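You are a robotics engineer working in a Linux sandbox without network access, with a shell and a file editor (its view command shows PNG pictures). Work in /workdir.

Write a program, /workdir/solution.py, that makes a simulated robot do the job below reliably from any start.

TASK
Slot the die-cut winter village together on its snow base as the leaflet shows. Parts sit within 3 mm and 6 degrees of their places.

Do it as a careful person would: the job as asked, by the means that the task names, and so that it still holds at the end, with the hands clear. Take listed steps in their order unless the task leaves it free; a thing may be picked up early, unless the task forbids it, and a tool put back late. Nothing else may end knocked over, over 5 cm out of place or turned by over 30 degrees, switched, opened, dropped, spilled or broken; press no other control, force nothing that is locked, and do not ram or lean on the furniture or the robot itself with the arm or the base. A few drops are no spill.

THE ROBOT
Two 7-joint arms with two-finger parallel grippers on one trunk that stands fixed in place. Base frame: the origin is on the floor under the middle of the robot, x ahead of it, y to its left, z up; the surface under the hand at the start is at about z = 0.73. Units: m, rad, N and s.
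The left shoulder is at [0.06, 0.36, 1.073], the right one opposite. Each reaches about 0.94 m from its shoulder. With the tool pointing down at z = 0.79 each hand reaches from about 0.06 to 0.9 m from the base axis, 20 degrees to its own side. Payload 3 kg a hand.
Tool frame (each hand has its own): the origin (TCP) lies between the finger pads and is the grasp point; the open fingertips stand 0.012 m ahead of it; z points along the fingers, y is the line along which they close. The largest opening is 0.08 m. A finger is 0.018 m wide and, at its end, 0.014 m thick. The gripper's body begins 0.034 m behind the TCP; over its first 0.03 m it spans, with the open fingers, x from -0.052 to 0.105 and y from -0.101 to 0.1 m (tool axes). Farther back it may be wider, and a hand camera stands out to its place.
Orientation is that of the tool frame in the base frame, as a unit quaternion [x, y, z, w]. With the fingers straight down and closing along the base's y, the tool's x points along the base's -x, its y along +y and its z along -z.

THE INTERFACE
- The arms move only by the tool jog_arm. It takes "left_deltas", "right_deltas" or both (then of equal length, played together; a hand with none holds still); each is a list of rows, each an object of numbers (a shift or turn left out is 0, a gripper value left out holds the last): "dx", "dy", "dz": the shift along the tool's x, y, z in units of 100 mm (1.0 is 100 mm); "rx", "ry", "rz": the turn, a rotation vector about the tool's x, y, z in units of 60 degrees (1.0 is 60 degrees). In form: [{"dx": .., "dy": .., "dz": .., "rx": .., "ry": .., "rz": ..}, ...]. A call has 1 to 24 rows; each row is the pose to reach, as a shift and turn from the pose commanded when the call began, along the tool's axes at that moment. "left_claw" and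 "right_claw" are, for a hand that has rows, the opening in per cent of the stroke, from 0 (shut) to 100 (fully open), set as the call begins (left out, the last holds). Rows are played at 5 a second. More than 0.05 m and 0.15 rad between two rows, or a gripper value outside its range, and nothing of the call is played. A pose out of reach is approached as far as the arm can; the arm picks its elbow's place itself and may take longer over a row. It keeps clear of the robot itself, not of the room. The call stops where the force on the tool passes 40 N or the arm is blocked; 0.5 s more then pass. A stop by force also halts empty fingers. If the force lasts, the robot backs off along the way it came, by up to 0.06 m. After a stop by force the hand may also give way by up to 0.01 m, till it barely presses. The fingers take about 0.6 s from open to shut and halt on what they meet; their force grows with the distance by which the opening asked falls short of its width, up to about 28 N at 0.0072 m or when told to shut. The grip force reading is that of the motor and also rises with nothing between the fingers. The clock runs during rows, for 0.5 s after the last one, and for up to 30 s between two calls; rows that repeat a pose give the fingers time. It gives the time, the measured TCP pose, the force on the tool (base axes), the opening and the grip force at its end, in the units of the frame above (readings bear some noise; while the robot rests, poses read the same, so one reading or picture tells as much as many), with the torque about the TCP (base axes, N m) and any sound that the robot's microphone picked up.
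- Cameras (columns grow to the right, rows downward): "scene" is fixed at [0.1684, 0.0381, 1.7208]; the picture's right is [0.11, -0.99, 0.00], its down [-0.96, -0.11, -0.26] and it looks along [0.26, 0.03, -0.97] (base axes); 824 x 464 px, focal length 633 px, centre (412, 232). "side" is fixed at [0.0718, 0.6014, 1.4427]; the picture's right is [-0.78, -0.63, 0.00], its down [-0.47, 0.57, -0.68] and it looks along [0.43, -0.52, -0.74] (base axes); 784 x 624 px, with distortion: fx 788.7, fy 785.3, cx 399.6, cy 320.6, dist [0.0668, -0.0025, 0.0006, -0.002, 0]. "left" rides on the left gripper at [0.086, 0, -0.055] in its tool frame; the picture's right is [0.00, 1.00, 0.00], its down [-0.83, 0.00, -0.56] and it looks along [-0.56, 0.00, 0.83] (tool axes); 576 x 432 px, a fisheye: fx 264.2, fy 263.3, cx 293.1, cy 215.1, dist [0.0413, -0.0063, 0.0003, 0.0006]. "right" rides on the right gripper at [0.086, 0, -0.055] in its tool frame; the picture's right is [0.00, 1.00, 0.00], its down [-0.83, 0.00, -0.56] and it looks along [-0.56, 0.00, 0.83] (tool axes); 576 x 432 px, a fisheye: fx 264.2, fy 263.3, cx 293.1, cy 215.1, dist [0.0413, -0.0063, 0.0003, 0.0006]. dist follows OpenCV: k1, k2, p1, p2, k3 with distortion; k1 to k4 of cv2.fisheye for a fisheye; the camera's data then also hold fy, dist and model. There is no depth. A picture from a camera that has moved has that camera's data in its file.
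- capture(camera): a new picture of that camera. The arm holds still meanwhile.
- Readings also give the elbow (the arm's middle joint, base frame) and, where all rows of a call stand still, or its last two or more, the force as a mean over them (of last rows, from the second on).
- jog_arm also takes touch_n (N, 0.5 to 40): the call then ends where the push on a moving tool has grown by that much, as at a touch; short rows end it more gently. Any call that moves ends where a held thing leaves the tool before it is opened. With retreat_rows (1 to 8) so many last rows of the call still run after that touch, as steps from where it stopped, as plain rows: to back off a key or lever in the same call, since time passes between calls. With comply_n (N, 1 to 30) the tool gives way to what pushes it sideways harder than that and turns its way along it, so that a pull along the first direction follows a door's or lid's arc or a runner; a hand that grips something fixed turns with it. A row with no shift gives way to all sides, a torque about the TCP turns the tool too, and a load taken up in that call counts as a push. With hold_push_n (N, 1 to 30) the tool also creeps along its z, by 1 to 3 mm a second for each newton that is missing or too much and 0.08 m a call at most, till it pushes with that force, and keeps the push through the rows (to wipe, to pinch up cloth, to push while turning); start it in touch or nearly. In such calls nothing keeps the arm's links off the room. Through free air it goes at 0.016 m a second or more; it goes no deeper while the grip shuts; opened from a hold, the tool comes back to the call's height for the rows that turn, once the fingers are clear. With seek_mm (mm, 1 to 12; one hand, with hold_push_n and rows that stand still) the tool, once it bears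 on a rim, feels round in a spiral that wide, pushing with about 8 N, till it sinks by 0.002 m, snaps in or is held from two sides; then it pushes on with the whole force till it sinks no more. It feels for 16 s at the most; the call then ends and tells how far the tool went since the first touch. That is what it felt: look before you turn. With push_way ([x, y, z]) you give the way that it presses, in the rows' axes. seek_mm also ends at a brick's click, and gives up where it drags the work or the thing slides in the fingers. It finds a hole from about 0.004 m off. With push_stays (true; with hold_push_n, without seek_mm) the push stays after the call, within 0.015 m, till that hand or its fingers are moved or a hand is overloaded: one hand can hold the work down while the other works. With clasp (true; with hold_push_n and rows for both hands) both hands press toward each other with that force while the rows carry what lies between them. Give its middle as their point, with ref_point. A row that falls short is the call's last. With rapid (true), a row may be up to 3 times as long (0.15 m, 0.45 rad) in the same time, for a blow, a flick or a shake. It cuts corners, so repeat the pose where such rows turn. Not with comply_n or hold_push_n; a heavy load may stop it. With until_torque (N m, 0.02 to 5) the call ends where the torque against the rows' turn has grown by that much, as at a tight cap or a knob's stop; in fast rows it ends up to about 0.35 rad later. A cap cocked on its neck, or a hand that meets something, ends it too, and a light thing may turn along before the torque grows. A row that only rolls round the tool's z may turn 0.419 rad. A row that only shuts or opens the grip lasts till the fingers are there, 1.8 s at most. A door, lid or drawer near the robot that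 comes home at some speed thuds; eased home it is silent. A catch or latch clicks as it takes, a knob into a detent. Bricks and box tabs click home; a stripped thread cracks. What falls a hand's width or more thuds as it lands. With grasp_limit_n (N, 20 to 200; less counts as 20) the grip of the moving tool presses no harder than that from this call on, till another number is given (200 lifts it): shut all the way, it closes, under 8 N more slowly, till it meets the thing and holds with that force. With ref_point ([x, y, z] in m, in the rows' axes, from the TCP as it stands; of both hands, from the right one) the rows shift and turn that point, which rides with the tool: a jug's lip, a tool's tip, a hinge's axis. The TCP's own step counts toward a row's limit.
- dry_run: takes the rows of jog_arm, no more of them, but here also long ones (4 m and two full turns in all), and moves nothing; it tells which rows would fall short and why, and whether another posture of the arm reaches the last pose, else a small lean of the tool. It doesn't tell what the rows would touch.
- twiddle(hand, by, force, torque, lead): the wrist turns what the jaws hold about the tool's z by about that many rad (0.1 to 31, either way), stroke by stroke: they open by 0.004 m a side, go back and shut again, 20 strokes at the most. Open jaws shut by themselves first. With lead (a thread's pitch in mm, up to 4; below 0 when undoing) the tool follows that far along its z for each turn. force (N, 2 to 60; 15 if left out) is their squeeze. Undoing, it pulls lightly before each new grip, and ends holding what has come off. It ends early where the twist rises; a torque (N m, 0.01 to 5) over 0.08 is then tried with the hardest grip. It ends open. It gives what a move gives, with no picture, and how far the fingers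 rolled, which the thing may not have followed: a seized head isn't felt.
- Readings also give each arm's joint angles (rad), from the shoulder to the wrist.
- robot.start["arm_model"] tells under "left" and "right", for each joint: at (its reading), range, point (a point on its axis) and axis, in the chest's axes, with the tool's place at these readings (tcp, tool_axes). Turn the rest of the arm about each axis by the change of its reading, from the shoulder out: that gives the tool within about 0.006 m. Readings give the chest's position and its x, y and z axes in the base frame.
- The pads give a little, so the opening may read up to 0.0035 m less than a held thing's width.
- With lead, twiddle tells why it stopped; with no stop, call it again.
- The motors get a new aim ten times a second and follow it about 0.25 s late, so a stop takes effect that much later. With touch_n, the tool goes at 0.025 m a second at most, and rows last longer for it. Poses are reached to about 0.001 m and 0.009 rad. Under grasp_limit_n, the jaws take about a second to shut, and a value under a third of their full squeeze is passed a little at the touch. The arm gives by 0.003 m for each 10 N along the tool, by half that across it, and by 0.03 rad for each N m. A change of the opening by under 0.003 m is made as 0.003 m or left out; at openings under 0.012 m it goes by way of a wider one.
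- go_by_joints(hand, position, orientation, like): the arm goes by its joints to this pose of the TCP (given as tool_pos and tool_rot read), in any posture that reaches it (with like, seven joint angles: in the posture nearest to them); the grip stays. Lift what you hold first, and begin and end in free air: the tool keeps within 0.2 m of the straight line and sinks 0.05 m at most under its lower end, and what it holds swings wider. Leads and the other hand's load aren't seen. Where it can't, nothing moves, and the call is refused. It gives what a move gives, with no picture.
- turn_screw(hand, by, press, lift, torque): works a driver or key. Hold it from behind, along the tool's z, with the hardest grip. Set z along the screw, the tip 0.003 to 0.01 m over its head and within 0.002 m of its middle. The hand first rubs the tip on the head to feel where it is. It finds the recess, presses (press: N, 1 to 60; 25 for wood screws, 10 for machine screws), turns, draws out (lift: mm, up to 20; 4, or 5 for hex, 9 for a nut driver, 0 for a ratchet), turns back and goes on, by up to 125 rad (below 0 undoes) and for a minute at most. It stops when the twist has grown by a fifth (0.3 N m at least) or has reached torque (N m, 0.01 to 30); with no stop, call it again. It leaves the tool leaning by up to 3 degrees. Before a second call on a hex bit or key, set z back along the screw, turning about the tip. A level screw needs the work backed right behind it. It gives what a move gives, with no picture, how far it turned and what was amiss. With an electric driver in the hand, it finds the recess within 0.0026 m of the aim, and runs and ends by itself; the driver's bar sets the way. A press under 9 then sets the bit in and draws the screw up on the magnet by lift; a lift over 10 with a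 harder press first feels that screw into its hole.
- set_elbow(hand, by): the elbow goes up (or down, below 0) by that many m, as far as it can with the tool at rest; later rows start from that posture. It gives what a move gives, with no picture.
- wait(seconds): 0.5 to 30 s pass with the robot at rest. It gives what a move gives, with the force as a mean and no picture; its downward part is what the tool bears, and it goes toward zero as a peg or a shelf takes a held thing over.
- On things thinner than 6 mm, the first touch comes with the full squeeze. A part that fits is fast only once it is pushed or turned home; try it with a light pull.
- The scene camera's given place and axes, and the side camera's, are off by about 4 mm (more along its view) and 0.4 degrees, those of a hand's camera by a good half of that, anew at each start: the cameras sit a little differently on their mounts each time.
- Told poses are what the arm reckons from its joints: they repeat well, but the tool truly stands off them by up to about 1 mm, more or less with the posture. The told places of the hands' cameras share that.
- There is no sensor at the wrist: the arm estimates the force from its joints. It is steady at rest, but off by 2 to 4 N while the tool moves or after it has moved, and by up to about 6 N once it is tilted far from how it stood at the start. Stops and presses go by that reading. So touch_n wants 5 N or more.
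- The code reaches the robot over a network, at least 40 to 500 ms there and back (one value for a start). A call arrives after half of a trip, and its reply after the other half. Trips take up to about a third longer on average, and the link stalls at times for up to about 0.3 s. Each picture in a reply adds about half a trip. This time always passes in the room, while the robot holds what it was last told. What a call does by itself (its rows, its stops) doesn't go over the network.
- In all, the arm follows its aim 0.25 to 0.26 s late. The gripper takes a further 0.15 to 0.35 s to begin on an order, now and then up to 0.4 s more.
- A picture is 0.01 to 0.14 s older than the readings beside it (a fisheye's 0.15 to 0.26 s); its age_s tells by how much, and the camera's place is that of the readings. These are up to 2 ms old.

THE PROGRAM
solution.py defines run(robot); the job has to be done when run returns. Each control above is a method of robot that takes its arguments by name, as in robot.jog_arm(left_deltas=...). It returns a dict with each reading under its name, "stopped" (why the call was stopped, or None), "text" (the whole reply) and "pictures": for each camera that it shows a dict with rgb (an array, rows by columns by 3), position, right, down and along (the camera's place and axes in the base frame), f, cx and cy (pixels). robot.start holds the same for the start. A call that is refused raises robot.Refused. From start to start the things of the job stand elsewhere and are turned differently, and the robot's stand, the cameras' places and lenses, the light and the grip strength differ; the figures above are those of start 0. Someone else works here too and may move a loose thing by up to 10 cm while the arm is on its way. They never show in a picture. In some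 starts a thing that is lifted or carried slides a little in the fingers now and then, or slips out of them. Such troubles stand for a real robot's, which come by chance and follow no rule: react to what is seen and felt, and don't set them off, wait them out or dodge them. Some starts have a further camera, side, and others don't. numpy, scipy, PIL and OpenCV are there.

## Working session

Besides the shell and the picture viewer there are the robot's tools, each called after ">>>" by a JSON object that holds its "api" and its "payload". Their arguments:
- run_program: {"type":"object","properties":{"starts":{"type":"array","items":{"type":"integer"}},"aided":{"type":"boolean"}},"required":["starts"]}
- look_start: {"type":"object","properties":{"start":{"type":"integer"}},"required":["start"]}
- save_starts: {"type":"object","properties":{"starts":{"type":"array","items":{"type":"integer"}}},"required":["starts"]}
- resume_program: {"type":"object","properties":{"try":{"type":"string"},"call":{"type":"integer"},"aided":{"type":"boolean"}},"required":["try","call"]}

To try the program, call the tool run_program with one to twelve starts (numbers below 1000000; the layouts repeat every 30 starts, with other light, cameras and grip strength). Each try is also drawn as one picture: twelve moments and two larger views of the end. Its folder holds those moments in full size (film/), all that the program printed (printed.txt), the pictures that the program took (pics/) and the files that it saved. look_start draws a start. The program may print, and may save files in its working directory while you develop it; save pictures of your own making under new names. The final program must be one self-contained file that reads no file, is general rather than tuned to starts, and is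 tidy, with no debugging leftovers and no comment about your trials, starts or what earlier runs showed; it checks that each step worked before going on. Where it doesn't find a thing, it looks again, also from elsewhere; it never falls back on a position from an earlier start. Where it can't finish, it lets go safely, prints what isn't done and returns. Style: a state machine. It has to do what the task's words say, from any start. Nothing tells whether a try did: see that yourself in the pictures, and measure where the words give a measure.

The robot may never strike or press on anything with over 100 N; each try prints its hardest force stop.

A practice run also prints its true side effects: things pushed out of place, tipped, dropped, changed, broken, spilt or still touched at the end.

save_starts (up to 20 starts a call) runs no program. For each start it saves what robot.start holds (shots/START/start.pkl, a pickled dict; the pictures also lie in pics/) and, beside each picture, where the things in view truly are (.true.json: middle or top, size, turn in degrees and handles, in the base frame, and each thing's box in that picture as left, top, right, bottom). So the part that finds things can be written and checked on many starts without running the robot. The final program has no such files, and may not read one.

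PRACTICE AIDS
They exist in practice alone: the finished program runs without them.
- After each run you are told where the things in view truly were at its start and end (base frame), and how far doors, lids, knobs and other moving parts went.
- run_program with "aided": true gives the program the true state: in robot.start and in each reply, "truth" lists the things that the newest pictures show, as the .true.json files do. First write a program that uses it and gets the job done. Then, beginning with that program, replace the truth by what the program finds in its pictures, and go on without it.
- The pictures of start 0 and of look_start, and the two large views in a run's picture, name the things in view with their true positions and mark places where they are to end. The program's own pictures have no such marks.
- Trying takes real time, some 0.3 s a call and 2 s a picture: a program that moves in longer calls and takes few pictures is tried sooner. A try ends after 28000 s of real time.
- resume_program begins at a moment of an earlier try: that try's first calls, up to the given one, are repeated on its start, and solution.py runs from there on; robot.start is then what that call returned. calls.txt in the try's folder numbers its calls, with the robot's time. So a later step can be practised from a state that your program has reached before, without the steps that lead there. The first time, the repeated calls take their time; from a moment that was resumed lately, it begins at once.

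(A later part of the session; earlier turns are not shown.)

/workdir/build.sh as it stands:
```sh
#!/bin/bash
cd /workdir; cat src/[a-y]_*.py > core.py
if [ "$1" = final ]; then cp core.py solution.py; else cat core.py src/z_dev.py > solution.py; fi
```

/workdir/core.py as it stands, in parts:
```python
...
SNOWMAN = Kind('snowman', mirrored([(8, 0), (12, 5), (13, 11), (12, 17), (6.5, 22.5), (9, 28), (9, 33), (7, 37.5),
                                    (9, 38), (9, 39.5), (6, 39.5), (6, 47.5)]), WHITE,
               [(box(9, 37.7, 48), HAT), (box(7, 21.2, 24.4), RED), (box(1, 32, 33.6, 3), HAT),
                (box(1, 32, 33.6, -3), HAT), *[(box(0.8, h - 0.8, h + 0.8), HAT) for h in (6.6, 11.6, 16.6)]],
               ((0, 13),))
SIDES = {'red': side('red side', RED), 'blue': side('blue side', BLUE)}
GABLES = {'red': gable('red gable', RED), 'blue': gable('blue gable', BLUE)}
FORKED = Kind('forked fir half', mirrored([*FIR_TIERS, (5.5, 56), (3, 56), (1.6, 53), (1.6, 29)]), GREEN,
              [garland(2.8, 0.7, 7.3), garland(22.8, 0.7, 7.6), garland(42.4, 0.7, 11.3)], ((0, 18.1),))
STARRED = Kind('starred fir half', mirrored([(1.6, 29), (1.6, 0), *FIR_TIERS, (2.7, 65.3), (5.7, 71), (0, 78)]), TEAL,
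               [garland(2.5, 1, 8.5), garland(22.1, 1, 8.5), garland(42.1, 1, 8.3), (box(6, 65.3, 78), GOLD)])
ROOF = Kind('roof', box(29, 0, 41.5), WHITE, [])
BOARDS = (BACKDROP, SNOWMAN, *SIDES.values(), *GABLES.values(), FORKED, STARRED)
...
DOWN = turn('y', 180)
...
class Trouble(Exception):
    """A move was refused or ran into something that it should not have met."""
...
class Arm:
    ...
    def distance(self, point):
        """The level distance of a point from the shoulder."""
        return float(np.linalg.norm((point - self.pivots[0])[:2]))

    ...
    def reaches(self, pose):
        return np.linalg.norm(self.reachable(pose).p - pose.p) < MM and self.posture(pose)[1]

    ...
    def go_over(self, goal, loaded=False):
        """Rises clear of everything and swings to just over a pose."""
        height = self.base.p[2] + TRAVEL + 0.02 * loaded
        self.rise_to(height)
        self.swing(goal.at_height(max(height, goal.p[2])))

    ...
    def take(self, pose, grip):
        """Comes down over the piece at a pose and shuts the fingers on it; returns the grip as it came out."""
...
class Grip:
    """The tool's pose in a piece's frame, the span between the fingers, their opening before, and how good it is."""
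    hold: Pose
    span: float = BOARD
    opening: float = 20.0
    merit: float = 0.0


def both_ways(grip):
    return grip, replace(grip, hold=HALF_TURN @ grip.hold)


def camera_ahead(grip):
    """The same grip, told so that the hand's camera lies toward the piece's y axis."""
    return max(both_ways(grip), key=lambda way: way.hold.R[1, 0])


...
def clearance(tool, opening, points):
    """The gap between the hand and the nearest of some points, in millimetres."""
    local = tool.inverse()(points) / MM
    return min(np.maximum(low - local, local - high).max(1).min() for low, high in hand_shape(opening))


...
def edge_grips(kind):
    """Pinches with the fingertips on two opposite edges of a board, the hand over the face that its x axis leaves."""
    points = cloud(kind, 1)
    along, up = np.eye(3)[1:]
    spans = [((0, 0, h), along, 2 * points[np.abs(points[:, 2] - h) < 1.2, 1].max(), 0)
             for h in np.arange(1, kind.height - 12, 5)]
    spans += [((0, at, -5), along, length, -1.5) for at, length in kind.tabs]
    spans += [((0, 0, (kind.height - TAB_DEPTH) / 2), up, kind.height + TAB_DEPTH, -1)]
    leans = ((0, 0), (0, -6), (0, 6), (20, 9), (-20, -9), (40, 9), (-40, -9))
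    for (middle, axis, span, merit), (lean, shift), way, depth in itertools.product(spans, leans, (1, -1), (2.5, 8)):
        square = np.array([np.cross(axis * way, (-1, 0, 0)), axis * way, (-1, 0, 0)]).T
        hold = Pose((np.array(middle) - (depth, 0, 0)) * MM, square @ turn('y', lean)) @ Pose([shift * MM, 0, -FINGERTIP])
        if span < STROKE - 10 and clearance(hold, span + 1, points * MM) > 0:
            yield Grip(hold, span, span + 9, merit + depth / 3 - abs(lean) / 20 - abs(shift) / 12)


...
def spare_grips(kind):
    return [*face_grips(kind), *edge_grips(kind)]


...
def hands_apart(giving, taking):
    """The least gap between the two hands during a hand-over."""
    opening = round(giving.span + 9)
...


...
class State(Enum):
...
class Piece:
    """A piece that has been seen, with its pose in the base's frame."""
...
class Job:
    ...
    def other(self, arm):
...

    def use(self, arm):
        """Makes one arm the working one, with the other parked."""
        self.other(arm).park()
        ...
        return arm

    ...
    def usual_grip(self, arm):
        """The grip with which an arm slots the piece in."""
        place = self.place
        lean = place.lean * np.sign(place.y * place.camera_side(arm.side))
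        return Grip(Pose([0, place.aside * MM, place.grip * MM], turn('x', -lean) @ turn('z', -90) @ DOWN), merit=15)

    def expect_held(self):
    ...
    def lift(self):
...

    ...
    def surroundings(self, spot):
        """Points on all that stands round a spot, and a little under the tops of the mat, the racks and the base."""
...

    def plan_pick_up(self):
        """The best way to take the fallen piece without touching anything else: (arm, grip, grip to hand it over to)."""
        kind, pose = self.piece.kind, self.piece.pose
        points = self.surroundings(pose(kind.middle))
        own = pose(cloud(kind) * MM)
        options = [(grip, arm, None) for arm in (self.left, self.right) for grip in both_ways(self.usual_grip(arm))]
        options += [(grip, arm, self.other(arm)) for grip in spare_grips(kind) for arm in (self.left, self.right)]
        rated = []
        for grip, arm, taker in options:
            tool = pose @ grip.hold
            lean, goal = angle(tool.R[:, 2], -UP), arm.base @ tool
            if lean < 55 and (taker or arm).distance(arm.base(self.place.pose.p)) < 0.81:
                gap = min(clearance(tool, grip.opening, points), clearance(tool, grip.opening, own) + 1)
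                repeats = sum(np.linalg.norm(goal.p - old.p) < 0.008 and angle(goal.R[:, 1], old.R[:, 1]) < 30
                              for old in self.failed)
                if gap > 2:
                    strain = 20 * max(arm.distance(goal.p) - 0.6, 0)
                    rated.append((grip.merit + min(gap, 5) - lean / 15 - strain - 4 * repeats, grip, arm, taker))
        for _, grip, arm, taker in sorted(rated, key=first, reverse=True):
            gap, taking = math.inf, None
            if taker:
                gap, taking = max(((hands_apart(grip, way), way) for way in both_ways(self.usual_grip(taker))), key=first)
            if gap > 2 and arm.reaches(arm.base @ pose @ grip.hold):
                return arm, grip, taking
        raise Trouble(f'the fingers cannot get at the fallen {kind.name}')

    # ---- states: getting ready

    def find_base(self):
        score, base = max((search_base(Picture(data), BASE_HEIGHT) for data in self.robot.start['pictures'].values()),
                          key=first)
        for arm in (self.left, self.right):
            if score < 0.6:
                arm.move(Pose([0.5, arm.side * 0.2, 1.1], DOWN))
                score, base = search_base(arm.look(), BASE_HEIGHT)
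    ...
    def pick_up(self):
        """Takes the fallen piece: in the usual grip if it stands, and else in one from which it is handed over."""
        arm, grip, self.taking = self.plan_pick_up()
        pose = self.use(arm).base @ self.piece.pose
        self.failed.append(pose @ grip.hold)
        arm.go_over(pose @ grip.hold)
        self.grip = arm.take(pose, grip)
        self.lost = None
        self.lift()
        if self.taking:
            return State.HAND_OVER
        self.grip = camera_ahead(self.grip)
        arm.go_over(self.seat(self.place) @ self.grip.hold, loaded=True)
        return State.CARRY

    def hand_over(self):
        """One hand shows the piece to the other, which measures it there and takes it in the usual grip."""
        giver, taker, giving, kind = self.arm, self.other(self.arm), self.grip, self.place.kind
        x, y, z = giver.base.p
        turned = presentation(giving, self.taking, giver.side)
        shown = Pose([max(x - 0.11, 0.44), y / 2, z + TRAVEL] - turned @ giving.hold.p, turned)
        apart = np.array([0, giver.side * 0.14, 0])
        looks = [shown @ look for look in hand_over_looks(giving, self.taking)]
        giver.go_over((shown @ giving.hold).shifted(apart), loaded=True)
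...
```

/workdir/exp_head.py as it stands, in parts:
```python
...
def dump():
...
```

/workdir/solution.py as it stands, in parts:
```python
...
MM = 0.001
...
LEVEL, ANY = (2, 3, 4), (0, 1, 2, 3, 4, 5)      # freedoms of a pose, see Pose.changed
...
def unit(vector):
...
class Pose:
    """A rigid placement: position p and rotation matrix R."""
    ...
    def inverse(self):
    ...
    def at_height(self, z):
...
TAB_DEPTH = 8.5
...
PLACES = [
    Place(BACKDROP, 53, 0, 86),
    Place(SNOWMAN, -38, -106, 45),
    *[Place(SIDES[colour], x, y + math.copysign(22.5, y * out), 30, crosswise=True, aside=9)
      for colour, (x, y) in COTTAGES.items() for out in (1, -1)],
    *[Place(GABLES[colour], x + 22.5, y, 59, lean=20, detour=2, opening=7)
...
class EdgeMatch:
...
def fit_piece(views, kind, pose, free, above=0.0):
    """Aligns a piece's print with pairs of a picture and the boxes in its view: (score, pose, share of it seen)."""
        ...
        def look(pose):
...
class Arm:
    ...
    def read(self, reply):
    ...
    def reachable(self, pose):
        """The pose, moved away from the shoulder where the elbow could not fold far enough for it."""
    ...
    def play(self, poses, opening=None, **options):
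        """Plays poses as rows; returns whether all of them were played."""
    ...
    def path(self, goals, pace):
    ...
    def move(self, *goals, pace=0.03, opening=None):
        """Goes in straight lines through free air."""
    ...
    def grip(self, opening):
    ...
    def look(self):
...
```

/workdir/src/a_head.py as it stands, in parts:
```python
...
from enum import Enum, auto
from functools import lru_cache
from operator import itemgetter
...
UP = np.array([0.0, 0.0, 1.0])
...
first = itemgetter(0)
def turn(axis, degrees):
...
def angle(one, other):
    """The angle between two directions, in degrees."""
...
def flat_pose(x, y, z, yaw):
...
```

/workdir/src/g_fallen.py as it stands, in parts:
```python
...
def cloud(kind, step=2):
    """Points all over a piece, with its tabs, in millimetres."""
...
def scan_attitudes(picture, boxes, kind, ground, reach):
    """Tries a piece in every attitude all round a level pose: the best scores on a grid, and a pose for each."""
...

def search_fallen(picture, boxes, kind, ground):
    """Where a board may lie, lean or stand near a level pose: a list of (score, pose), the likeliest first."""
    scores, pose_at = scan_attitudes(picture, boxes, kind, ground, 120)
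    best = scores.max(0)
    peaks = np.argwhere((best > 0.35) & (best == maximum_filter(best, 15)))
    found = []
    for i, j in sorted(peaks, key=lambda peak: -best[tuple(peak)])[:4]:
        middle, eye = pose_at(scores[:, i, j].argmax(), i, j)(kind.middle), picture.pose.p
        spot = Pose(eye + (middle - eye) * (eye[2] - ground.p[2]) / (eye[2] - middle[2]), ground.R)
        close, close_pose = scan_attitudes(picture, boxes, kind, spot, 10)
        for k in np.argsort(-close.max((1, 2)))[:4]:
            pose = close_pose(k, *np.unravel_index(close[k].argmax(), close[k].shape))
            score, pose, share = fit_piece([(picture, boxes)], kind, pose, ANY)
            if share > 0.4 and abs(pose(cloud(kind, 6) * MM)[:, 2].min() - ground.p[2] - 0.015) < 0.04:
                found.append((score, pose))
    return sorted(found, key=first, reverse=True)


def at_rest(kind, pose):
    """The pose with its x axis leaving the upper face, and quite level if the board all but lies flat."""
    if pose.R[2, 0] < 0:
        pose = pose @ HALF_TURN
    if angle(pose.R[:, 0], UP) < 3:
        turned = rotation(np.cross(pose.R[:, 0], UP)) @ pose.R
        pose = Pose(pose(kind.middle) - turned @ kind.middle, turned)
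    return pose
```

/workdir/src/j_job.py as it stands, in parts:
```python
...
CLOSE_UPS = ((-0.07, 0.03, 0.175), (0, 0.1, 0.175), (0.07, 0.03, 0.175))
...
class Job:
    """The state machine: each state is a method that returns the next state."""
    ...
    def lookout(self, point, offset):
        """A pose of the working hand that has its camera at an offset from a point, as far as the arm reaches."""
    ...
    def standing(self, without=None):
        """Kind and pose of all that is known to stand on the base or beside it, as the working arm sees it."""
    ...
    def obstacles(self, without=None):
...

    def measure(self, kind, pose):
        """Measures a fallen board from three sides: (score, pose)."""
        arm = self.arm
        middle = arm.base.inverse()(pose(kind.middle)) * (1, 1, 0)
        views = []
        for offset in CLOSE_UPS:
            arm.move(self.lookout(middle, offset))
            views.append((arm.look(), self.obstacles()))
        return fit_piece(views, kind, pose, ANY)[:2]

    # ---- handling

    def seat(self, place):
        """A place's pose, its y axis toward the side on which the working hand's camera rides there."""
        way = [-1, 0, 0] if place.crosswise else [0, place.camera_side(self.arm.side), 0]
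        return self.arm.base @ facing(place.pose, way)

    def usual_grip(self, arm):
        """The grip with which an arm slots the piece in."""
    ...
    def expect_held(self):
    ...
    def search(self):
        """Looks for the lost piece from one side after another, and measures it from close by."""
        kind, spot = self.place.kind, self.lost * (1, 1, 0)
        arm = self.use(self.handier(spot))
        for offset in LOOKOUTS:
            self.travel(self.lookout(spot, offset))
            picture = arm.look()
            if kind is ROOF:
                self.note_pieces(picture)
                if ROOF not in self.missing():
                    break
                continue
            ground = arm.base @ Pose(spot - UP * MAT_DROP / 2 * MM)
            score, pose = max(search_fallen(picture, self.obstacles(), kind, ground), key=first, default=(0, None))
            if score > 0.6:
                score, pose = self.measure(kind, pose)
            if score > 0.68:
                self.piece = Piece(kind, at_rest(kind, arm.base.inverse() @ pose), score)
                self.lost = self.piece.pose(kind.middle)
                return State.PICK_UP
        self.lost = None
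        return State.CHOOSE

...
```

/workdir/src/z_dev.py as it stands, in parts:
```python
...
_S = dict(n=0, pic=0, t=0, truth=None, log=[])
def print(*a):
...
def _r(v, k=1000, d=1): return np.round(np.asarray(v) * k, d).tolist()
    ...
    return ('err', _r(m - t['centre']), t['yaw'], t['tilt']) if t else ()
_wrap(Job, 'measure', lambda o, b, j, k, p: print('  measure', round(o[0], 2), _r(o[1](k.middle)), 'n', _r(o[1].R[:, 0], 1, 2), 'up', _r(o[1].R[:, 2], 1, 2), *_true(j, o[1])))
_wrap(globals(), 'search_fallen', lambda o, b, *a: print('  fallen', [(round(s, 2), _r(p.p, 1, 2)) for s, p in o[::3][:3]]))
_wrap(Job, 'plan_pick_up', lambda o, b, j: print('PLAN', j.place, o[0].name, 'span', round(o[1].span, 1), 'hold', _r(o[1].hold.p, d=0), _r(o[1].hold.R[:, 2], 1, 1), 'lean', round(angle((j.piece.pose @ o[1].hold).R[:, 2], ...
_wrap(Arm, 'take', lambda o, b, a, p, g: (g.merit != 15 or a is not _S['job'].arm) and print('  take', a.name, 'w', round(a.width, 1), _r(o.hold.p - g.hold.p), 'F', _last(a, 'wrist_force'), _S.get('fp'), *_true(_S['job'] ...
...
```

```bash
cd /workdir; python - <<'E'
def sub(f,a,b,n=1):
    s=open(f).read(); assert s.count(a)>=1,(f,a); open(f,'w').write(s.replace(a,b) if n==0 else s.replace(a,b,n))
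s=open('src/g_fallen.py').read()
i,j=s.index('def search_fallen'),s.index('def at_rest')
s=s[:i]+'''def match_fallen(picture, boxes, kind, ground, middle, reach):
    """The best attitudes for a board that a picture shows within `reach` millimetres of a point: (score, pose) each."""
    eye = picture.pose.p
    spot = Pose(eye + (middle - eye) * (eye[2] - ground.p[2]) / (eye[2] - middle[2]), ground.R)
    scores, pose_at = scan_attitudes(picture, boxes, kind, spot, reach)
    found = []
    for k in np.argsort(-scores.max((1, 2)))[:5]:
        pose = pose_at(k, *np.unravel_index(scores[k].argmax(), scores[k].shape))
        score, pose, share = fit_piece([(picture, boxes)], kind, pose, ANY)
        if share > 0.4 and -0.035 < pose(cloud(kind, 6) * MM)[:, 2].min() - ground.p[2] < 0.07:
            found.append((score, pose))
    return sorted(found, key=first, reverse=True)


def search_fallen(picture, boxes, kind, ground):
    """Where a board may lie, lean or stand near a level pose: a list of (score, pose)."""
    scores, pose_at = scan_attitudes(picture, boxes, kind, ground, 130)
    best = scores.max(0)
    peaks = np.argwhere((best > 0.35) & (best == maximum_filter(best, 15)))
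    middles = [pose_at(scores[:, i, j].argmax(), i, j)(kind.middle)
               for i, j in sorted(peaks, key=lambda peak: -best[tuple(peak)])[:4]]
    return [match for middle in middles for match in match_fallen(picture, boxes, kind, ground, middle, 10)]


def fit_fallen(views, kind, ground, guess):
    """Fits a fallen board to several views at once, since one view leaves its distance and its tilt in doubt."""
    starts, across, eyes = [guess], [], []
    for picture, boxes in views:
        matches = [pose for score, pose in match_fallen(picture, boxes, kind, ground, guess(kind.middle), 20) if score > 0.7]
        starts += matches
        if matches:
            ray = unit(matches[0](kind.middle) - picture.pose.p)
            across.append(np.eye(3) - np.outer(ray, ray))
            eyes.append(across[-1] @ picture.pose.p)
    if len(eyes) > 1:
        middle = np.linalg.solve(sum(across), sum(eyes))
        starts += [Pose(middle - pose.R @ kind.middle, pose.R) for pose in starts]
    return max((fit_piece(views, kind, pose, ANY)[:2] for pose in starts), key=first)


'''+s[j:]
open('src/g_fallen.py','w').write(s)
s=open('src/j_job.py').read()
i,j=s.index('    def measure('),s.index('    # ---- handling')
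s=s[:i]+'''    def measure(self, kind, ground, guess):
        """Measures a fallen board from three sides: (score, pose)."""
        arm = self.arm
        middle = arm.base.inverse()(guess(kind.middle)) * (1, 1, 0)
        views = []
        for offset in CLOSE_UPS:
            arm.move(self.lookout(middle, offset))
            views.append((arm.look(), self.obstacles()))
        return fit_fallen(views, kind, ground, guess)

'''+s[j:]
s=s.replace("self.measure(kind, pose)","self.measure(kind, ground, pose)").replace("""            if score > 0.6:
                score, pose = self.measure""","""            if score > 0.65:
                score, pose = self.measure""").replace("""            if score > 0.68:
                self.piece =""","""            if score > 0.72:
                self.piece =""")
open('src/j_job.py','w').write(s)
sub('src/z_dev.py',"lambda o, b, j, k, p: print('  measure'","lambda o, b, j, k, g, p: print('  measure'")
sub('src/z_dev.py',"for s, p in o[::3][:3]]","for s, p in sorted(o, key=first)[::-4][:3]]")
# forced drops for development
open('src/z_dev.py','a').write('''

DROPS = {}
_carry = Job.carry
def carry(self):
    k = PLACES.index(self.place)
    if DROPS.get(k) is not None and self.grip:
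        f = DROPS.pop(k); arm, place, hold = self.arm, self.place, self.grip.hold
        goal = self.seat(place) @ hold
        way = np.linspace(arm.aim.p[:2], goal.p[:2], 30)
        tops = [pose.p[2] + kind.height * MM for kind, pose in self.standing() if np.linalg.norm(way - pose.p[:2], axis=1).min() < (kind.half + place.kind.half + 25) * MM]
        height = max([arm.base.p[2] + 0.025, *tops]) + (14 + TAB_DEPTH) * MM + hold.p[2]
        arm.move(arm.aim.at_height(height))
        P = arm.path([goal.at_height(height)], 0.03); n = max(int(f * len(P)) - 2, 0)
        if n: arm.play(P[:n])
        arm.play([arm.reachable(p) for p in P[n:n + 5]], opening=12)
        print('DROP', place, _r(arm.pose.p, 1, 3))
        self.expect_held()
    return _carry(self)
Job.carry = carry
''')
E
./build.sh; echo "DROPS.update({0: .5, 1: .5, 2: .3, 3: .4})
PLACES_ALL = PLACES
_choose = Job.choose
Job.choose = lambda s: State.FINISH if len(s.done) >= 4 else _choose(s)" >> solution.py
```

```text
(no output)
```

>>> {"api": "run_program", "payload": {"starts": [41], "aided": true}}

```text
start 41: the program ran to its end; ended at 535 s after 220 calls; force stops 0; side effects: none; picture: runs/020_start41/film.png
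truly, at the start (base frame, m): night sky backdrop middle [0.61, 0.267, 0.798], turned -90.0 degrees; red cottage side middle [0.4, 0.31, 0.768], turned -90.0 degrees; red cottage gable middle [0.47, 0.224, 0.78], turned -90.0 degrees; red cottage side middle [0.4, -0.322, 0.768], turned -90.0 degrees; red cottage gable middle [0.61, -0.3, 0.78], turned -90.0 degrees; blue cottage side middle [0.4, 0.224, 0.768], turned -90.0 degrees; blue cottage gable middle [0.54, 0.31, 0.78], turned -90.0 degrees; blue cottage side middle [0.4, -0.192, 0.768], turned -90.0 degrees; blue cottage gable middle [0.47, -0.214, 0.78], turned -90.0 degrees; green forked fir half middle [0.47, 0.31, 0.78], turned -90.0 degrees; teal starred fir half middle [0.54, 0.224, 0.786], turned -90.0 degrees; green forked fir half middle [0.54, -0.214, 0.78], turned -90.0 degrees; teal starred fir half middle [0.61, -0.214, 0.786], turned -90.0 degrees; green forked fir half middle [0.47, -0.3, 0.78], turned -90.0 degrees; teal starred fir half middle [0.54, -0.3, 0.786], turned -90.0 degrees; board snowman middle [0.4, -0.257, 0.776], turned -90.0 degrees
truly, at the end (base frame, m): night sky backdrop middle [0.588, 0.005, 0.8], turned -90.0 degrees; red cottage side middle [0.4, 0.31, 0.768], turned -90.0 degrees; red cottage gable middle [0.47, 0.224, 0.78], turned -90.0 degrees; red cottage side middle [0.4, -0.322, 0.768], turned -90.0 degrees; red cottage gable middle [0.61, -0.3, 0.78], turned -90.0 degrees; blue cottage side middle [0.4, 0.224, 0.768], turned -90.0 degrees; blue cottage gable middle [0.54, 0.31, 0.78], turned -90.0 degrees; blue cottage side middle [0.4, -0.192, 0.768], turned -90.0 degrees; blue cottage gable middle [0.472, -0.214, 0.78], turned -90.0 degrees; green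 forked fir half middle [0.47, 0.31, 0.78], turned -90.0 degrees; teal starred fir half middle [0.54, 0.224, 0.786], turned -90.0 degrees; green forked fir half middle [0.54, -0.214, 0.78], turned -90.0 degrees; teal starred fir half middle [0.61, -0.214, 0.786], turned -90.0 degrees; green forked fir half middle [0.47, -0.3, 0.78], turned -90.0 degrees; teal starred fir half middle [0.54, -0.3, 0.786], turned -90.0 degrees; board snowman middle [0.453, -0.198, 0.77], turned -90.0 degrees
```

```bash
cd /workdir; grep -v 'track\|inspect\| feel\|grasp w' runs/020_start41/out.txt | cut -c1-210 | head -50
```

```text
[15 p5 29s] cal [-1.5, 0.6, 1.7] [-5.8, -2.7, -1.2] [534.9, 5.1, 758.3] [-0.11, 0.03, -0.12] -0.15
[31 p10 58s] cal [-1.1, -0.6, -0.6] [-4.3, -1.9, -1.0] [534.1, 4.4, 758.2] [-0.05, 0.0, 0.14] -0.2
[48 p14 91s] survey 18 min 0.77 [] [([-189.0, 137.0], 0.88), ([-196.0, -289.0], 0.9)]
[53 p15 100s] locate backdrop at (53, 0) left GRASP (0.96, 1.0) moved [0.3, -0.3] yaw 0.0
[60 p15 112s] DROP backdrop at (53, 0) [0.592, 0.063, 0.934]
[60 p15 112s] CARRY: the backdrop is no longer held
[65 p16 117s]   fallen [(0.97, [0.62, 0.18, 0.76]), (0.7, [0.48, -0.03, 0.75]), (0.62, [0.5, -0.01, 0.8])]
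[71 p19 136s]   measure 0.97 [662.3, 176.4, 744.4] n [0.28, 0.0, 0.96] up [0.96, -0.0, -0.28] err [-1.7, -1.6, -0.4] -90.0 106
[71 p19 136s] PLAN backdrop at (53, 0) left span 20 hold [4.0, 45.0, -11.0] [-1.0, 0.0, 0.0] lean 17 gap 33.0
[75 p19 165s] PICK_UP: the fingers met something on their way to the piece
[81 p20 174s]   fallen [(0.98, [0.62, 0.18, 0.76]), (0.64, [0.59, 0.15, 0.84]), (0.57, [0.56, 0.12, 0.75])]
[87 p23 192s]   measure 0.97 [662.2, 176.8, 744.4] n [0.29, -0.0, 0.96] up [0.96, -0.0, -0.29] err [-1.9, -1.2, -0.4] -90.0 106
[87 p23 192s] PLAN backdrop at (53, 0) left span 20 hold [10.0, -45.0, -11.0] [-1.0, 0.0, 0.0] lean 17 gap 33.0
[92 p23 221s]   take left w 19.0 [0.3, 0.0, 0.1] F [-0.6, 0.9, 2.6] (0.97, 1.0) err [-1.9, -1.2, -0.4] -90.0 106
[105 p25 244s]   take right w 3.0 [0.0, -0.3, 0.2] F [-0.9, -0.9, -2.7] (0.67, 1.0) err [0.6, 0.8, -0.1] -180.0 45
[115 p26 262s]   sink [0.3, 0.2, -1.2]
[125 p28 276s] locate snowman at (-38, -106) right GRASP (0.9, 1.0) moved [0.6, -0.1] yaw -179.8
[132 p28 288s] DROP snowman at (-38, -106) [0.483, -0.122, 0.88]
[132 p28 288s] CARRY: the snowman is no longer held
[138 p29 295s]   fallen [(0.95, [0.44, -0.2, 0.72]), (0.55, [0.43, -0.18, 0.79]), (0.52, [0.48, -0.14, 0.81])]
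[144 p32 311s]   measure 0.96 [455.6, -197.9, 774.0] n [-0.79, 0.03, 0.61] up [0.61, 0.02, 0.79] err [-0.0, -0.0, 0.6] -90.0 38
[144 p32 311s] PICK_UP: the fingers cannot get at the fallen snowman
[150 p33 329s]   fallen [(0.96, [0.44, -0.19, 0.75]), (0.48, [0.48, -0.18, 0.73]), (0.3, [0.48, -0.3, 0.79])]
[156 p36 346s]   measure 0.96 [455.6, -197.8, 773.4] n [-0.79, 0.03, 0.61] up [0.61, 0.01, 0.79] err [0.0, 0.1, 0.1] -90.0 38
[156 p36 346s] PICK_UP: the fingers cannot get at the fallen snowman
[162 p37 364s]   fallen [(0.94, [0.44, -0.2, 0.75]), (0.94, [0.44, -0.19, 0.74]), (0.32, [0.48, -0.31, 0.79])]
[168 p40 381s]   measure 0.97 [455.6, -197.9, 773.6] n [-0.79, 0.02, 0.61] up [0.61, 0.02, 0.79] err [-0.0, 0.0, 0.2] -90.0 38
[168 p40 381s] PICK_UP: the fingers cannot get at the fallen snowman
[174 p41 399s]   fallen [(0.95, [0.44, -0.19, 0.74]), (0.95, [0.44, -0.2, 0.74]), (0.39, [0.48, -0.26, 0.8])]
[180 p44 416s]   measure 0.96 [455.5, -197.6, 772.6] n [-0.79, 0.03, 0.62] up [0.62, 0.02, 0.79] err [-0.1, 0.3, -0.7] -90.0 38
[180 p44 416s] PICK_UP: the fingers cannot get at the fallen snowman
[186 p45 434s]   fallen [(0.95, [0.44, -0.19, 0.74]), (0.49, [0.48, -0.26, 0.8]), (0.31, [0.48, -0.31, 0.79])]
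[192 p48 450s]   measure 0.97 [455.5, -197.7, 773.0] n [-0.79, 0.02, 0.61] up [0.61, 0.01, 0.79] err [-0.1, 0.2, -0.4] -90.0 38
[192 p48 450s] PICK_UP: the fingers cannot get at the fallen snowman
[198 p49 468s]   fallen [(0.95, [0.44, -0.19, 0.74]), (0.48, [0.48, -0.26, 0.8]), (0.28, [0.48, -0.3, 0.79])]
[204 p52 484s]   measure 0.97 [455.6, -198.0, 773.3] n [-0.79, 0.02, 0.62] up [0.62, 0.02, 0.79] err [0.0, -0.1, 0.0] -90.0 38
[204 p52 484s] PICK_UP: the fingers cannot get at the fallen snowman
[210 p53 502s]   fallen [(0.95, [0.44, -0.2, 0.75]), (0.43, [0.48, -0.29, 0.77]), (0.31, [0.48, -0.31, 0.8])]
[216 p56 518s]   measure 0.96 [455.5, -197.6, 773.5] n [-0.79, 0.02, 0.61] up [0.61, 0.01, 0.79] err [-0.1, 0.3, 0.1] -90.0 38
[216 p56 518s] PICK_UP: the fingers cannot get at the fallen snowman
[220 p56 535s] cpu 244
```

```bash
cd /workdir; python - <<'E'
def sub(f,a,b,n=1):
    s=open(f).read(); assert s.count(a)>=1,(f,a); open(f,'w').write(s.replace(a,b) if n==0 else s.replace(a,b,n))
s=open('src/j_job.py').read()
i,j=s.index('    def plan_pick_up('),s.index('    # ---- states: getting ready')
s=s[:i]+'''    def pick_up_options(self):
        """The grips on the fallen piece that touch nothing else, each with an arm, the best first."""
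        kind, pose = self.piece.kind, self.piece.pose
        points, own = self.surroundings(pose(kind.middle)), pose(cloud(kind) * MM)
        rated = []
        for arm in (self.left, self.right):
            for grip in (*both_ways(self.usual_grip(arm)), *spare_grips(kind)):
                tool = pose @ grip.hold
                lean, goal = angle(tool.R[:, 2], -UP), arm.base @ tool
                if lean > 55 or arm.distance(goal.p) > 0.8:
                    continue
                gap = min(clearance(tool, grip.opening, points), clearance(tool, grip.opening, own) + 1)
                repeats = sum(np.linalg.norm(goal.p - old.p) < 0.008 and angle(goal.R[:, 1], old.R[:, 1]) < 30
                              for old in self.failed)
                strain = 20 * max(arm.distance(goal.p) - 0.6, 0)
                if gap > 2:
                    rated.append((grip.merit + min(gap, 5) - lean / 15 - strain - 4 * repeats, arm, grip))
        return [option[1:] for option in sorted(rated, key=first, reverse=True)]

    def plan_pick_up(self):
        """How to take the fallen piece: (arm, grip, the state that follows).

        Best is the usual grip, next one from which the other hand can take the piece over. Failing both, any grip
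        will do to move the piece to where there is more room.
        """
        fallback = None
        for arm, grip in self.pick_up_options():
            placer = arm if grip.usual else self.other(arm)
            onward = placer.distance(placer.base(self.place.pose.p)) < 0.81
            if onward and not grip.usual:
                self.taking = max(both_ways(self.usual_grip(placer)), key=partial(hands_apart, grip))
                onward = hands_apart(grip, self.taking) > 2
            if (onward or not fallback) and arm.reaches(arm.base @ self.piece.pose @ grip.hold):
                if onward:
                    return arm, grip, State.CARRY if grip.usual else State.HAND_OVER
                fallback = arm, grip, State.PUT_DOWN
        if not fallback:
            raise Trouble(f'the fingers cannot get at the fallen {self.piece.kind.name}')
        return fallback

'''+s[j:]
i,j=s.index('        arm, grip, self.taking = self.plan_pick_up()'),s.index('    def hand_over(')
s=s[:i]+'''        arm, grip, onward = self.plan_pick_up()
        pose = self.use(arm).base @ self.piece.pose
        self.failed.append(pose @ grip.hold)
        arm.go_over(pose @ grip.hold)
        self.grip = arm.take(pose, grip)
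        self.lost = None
        self.lift()
        if onward is State.CARRY:
            self.grip = camera_ahead(self.grip)
            arm.go_over(self.seat(self.place) @ self.grip.hold, loaded=True)
        return onward

'''+s[j:]
s=s.replace("turn('z', -90) @ DOWN), merit=15)","turn('z', -90) @ DOWN)").replace("""        return Grip(Pose([0, place.aside * MM, place.grip * MM], turn('x', -lean) @ turn('z', -90) @ DOWN)
""","""        hold = Pose([0, place.aside * MM, place.grip * MM], turn('x', -lean) @ turn('z', -90) @ DOWN)
        return Grip(hold, merit=15, usual=True)
""")
open('src/j_job.py','w').write(s)
sub('src/i_grips.py',"    merit: float = 0.0\n","    merit: float = 0.0\n    usual: bool = False     # whether the piece can be slotted in like this\n")
sub('src/i_grips.py',"leans = ((0, 0), (0, -6), (0, 6), (20, 9), (-20, -9), (40, 9), (-40, -9))","leans = [(0, 0), (0, -6), (0, 6), *[(sign * lean, sign * 8) for lean in (12, 24, 36, 48, 60) for sign in (1, -1)]]")
sub('src/a_head.py','import lru_cache','import lru_cache, partial')
sub('src/z_dev.py',"round(hands_apart(o[1], o[2]), 1) if o[2] else 'direct'))","round(hands_apart(o[1], j.taking), 1) if o[2] is State.HAND_OVER else o[2].name), lambda j: pickle.dump(dict(place=PLACES.index(j.place), piece=(j.piece.pose.p, j.piece.pose.R), pieces=[(p.kind.name, p.pose.p, p.pose.R) for p in j.pieces], racks=[(p.kind.name, p.pose.p, p.pose.R) for p in j.racks], base=(j.arm.base.p, j.arm.base.R), start={k: v for k, v in j.robot.start.items() if k != 'pictures'}), open('plan%03d.pkl' % _S['n'], 'wb')))")
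E
./build.sh; cat > t_plan.py <<'E'
from core import *
import pickle,json,types
KINDS={k.name:k for k in (*BOARDS,ROOF)}
def load(f):
    d=pickle.load(open(f,'rb'));j=Job(types.SimpleNamespace(start=d['start']))
    j.left.base=j.right.base=Pose(*d['base']);j.place=PLACES[d['place']];j.done=PLACES[:d['place']]
    j.piece=Piece(j.place.kind,Pose(*d['piece']))
    j.pieces,j.racks=[[Piece(KINDS[n],Pose(p,R)) for n,p,R in d[k]] for k in('pieces','racks')]
    return j
def say(j):
    o=j.pick_up_options()
    try:
        a,g,s=j.plan_pick_up();t=j.piece.pose@g.hold
        print(j.place,len(o),a.name,s.name,g.span,np.round(g.hold.p*1000),g.hold.R[:,2].round(1),'lean',round(angle(t.R[:,2],-UP)),'gap',round(clearance(t,g.opening,j.surroundings(j.piece.pose.p)),1))
    except Trouble as e: print(j.place,len(o),e)
if __name__=='__main__':
    import sys
    for f in sys.argv[1:]: say(load(f))
E
python - <<'E'
from t_plan import *
import time
st=pickle.load(open('shots/11/start.pkl','rb'));j=Job(types.SimpleNamespace(start=st));b=flat_pose(.5349,.0051,.7583,0);j.left.base=j.right.base=b
L=[(SIDES['red'],.4,.31),(GABLES['red'],.47,.224),(SIDES['red'],.4,-.322),(GABLES['red'],.61,-.3),(SIDES['blue'],.4,-.192),(GABLES['blue'],.47,-.214),(FORKED,.54,-.214),(STARRED,.61,-.214),(FORKED,.47,-.3),(STARRED,.54,-.3)]
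j.pieces=[Piece(k,b.inverse()@Pose([x,y,.7561-k.sunk*MM])) for k,x,y in L];j.racks=j.pieces[:];j.place=PLACES[1];j.done=PLACES[:1]
n,u=unit([-.79,.02,.61]),unit([.61,.015,.79]);R=np.array([n,np.cross(u,n),u]).T;R=Rotation.from_matrix(R).as_matrix()
j.piece=Piece(SNOWMAN,b.inverse()@Pose(np.array([.4556,-.1978,.7734])-R@SNOWMAN.middle,R))
t=time.time();say(j);print(time.time()-t)
for a,g in j.pick_up_options()[:8]: print(a.name,g.span,np.round(g.hold.p*1000),g.hold.R[:,2].round(1),g.hold.R[:,0].round(1),a.reaches(b@j.piece.pose@g.hold),[round(hands_apart(g,t),1) for t in both_ways(j.usual_grip(j.left))])
E
```

```text
snowman at (-38, -106) 36 right PUT_DOWN 26.0 [ 6.  0. 12.] [-0.8  0.  -0.6] lean 16 gap 4.6
7.956125259399414
right 26.0 [ 6.  0. 12.] [-0.8  0.  -0.6] [ 0.6  0.  -0.8] True [np.float64(-31.0), np.float64(-31.0)]
right 26.0 [ 6.  0. 12.] [-0.8  0.  -0.6] [-0.6  0.   0.8] False [np.float64(-31.0), np.float64(-31.0)]
right 18.0 [11.  0. 35.] [-0.7  0.  -0.7] [ 0.7  0.  -0.7] True [np.float64(-31.0), np.float64(-31.0)]
right 18.0 [11.  0. 35.] [-0.7  0.  -0.7] [-0.7  0.   0.7] True [np.float64(-31.0), np.float64(-31.0)]
right 26.0 [12.  0. 12.] [-0.8  0.  -0.6] [ 0.6  0.  -0.8] True [np.float64(-30.3), np.float64(-30.3)]
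right 26.0 [12.  0. 12.] [-0.8  0.  -0.6] [-0.6  0.   0.8] False [np.float64(-31.0), np.float64(-31.0)]
right 18.0 [12.  0. 32.] [-0.8  0.  -0.6] [ 0.6  0.  -0.8] True [np.float64(-31.0), np.float64(-31.0)]
right 18.0 [12.  0. 32.] [-0.8  0.  -0.6] [-0.6  0.   0.8] True [np.float64(-31.0), np.float64(-31.0)]
```

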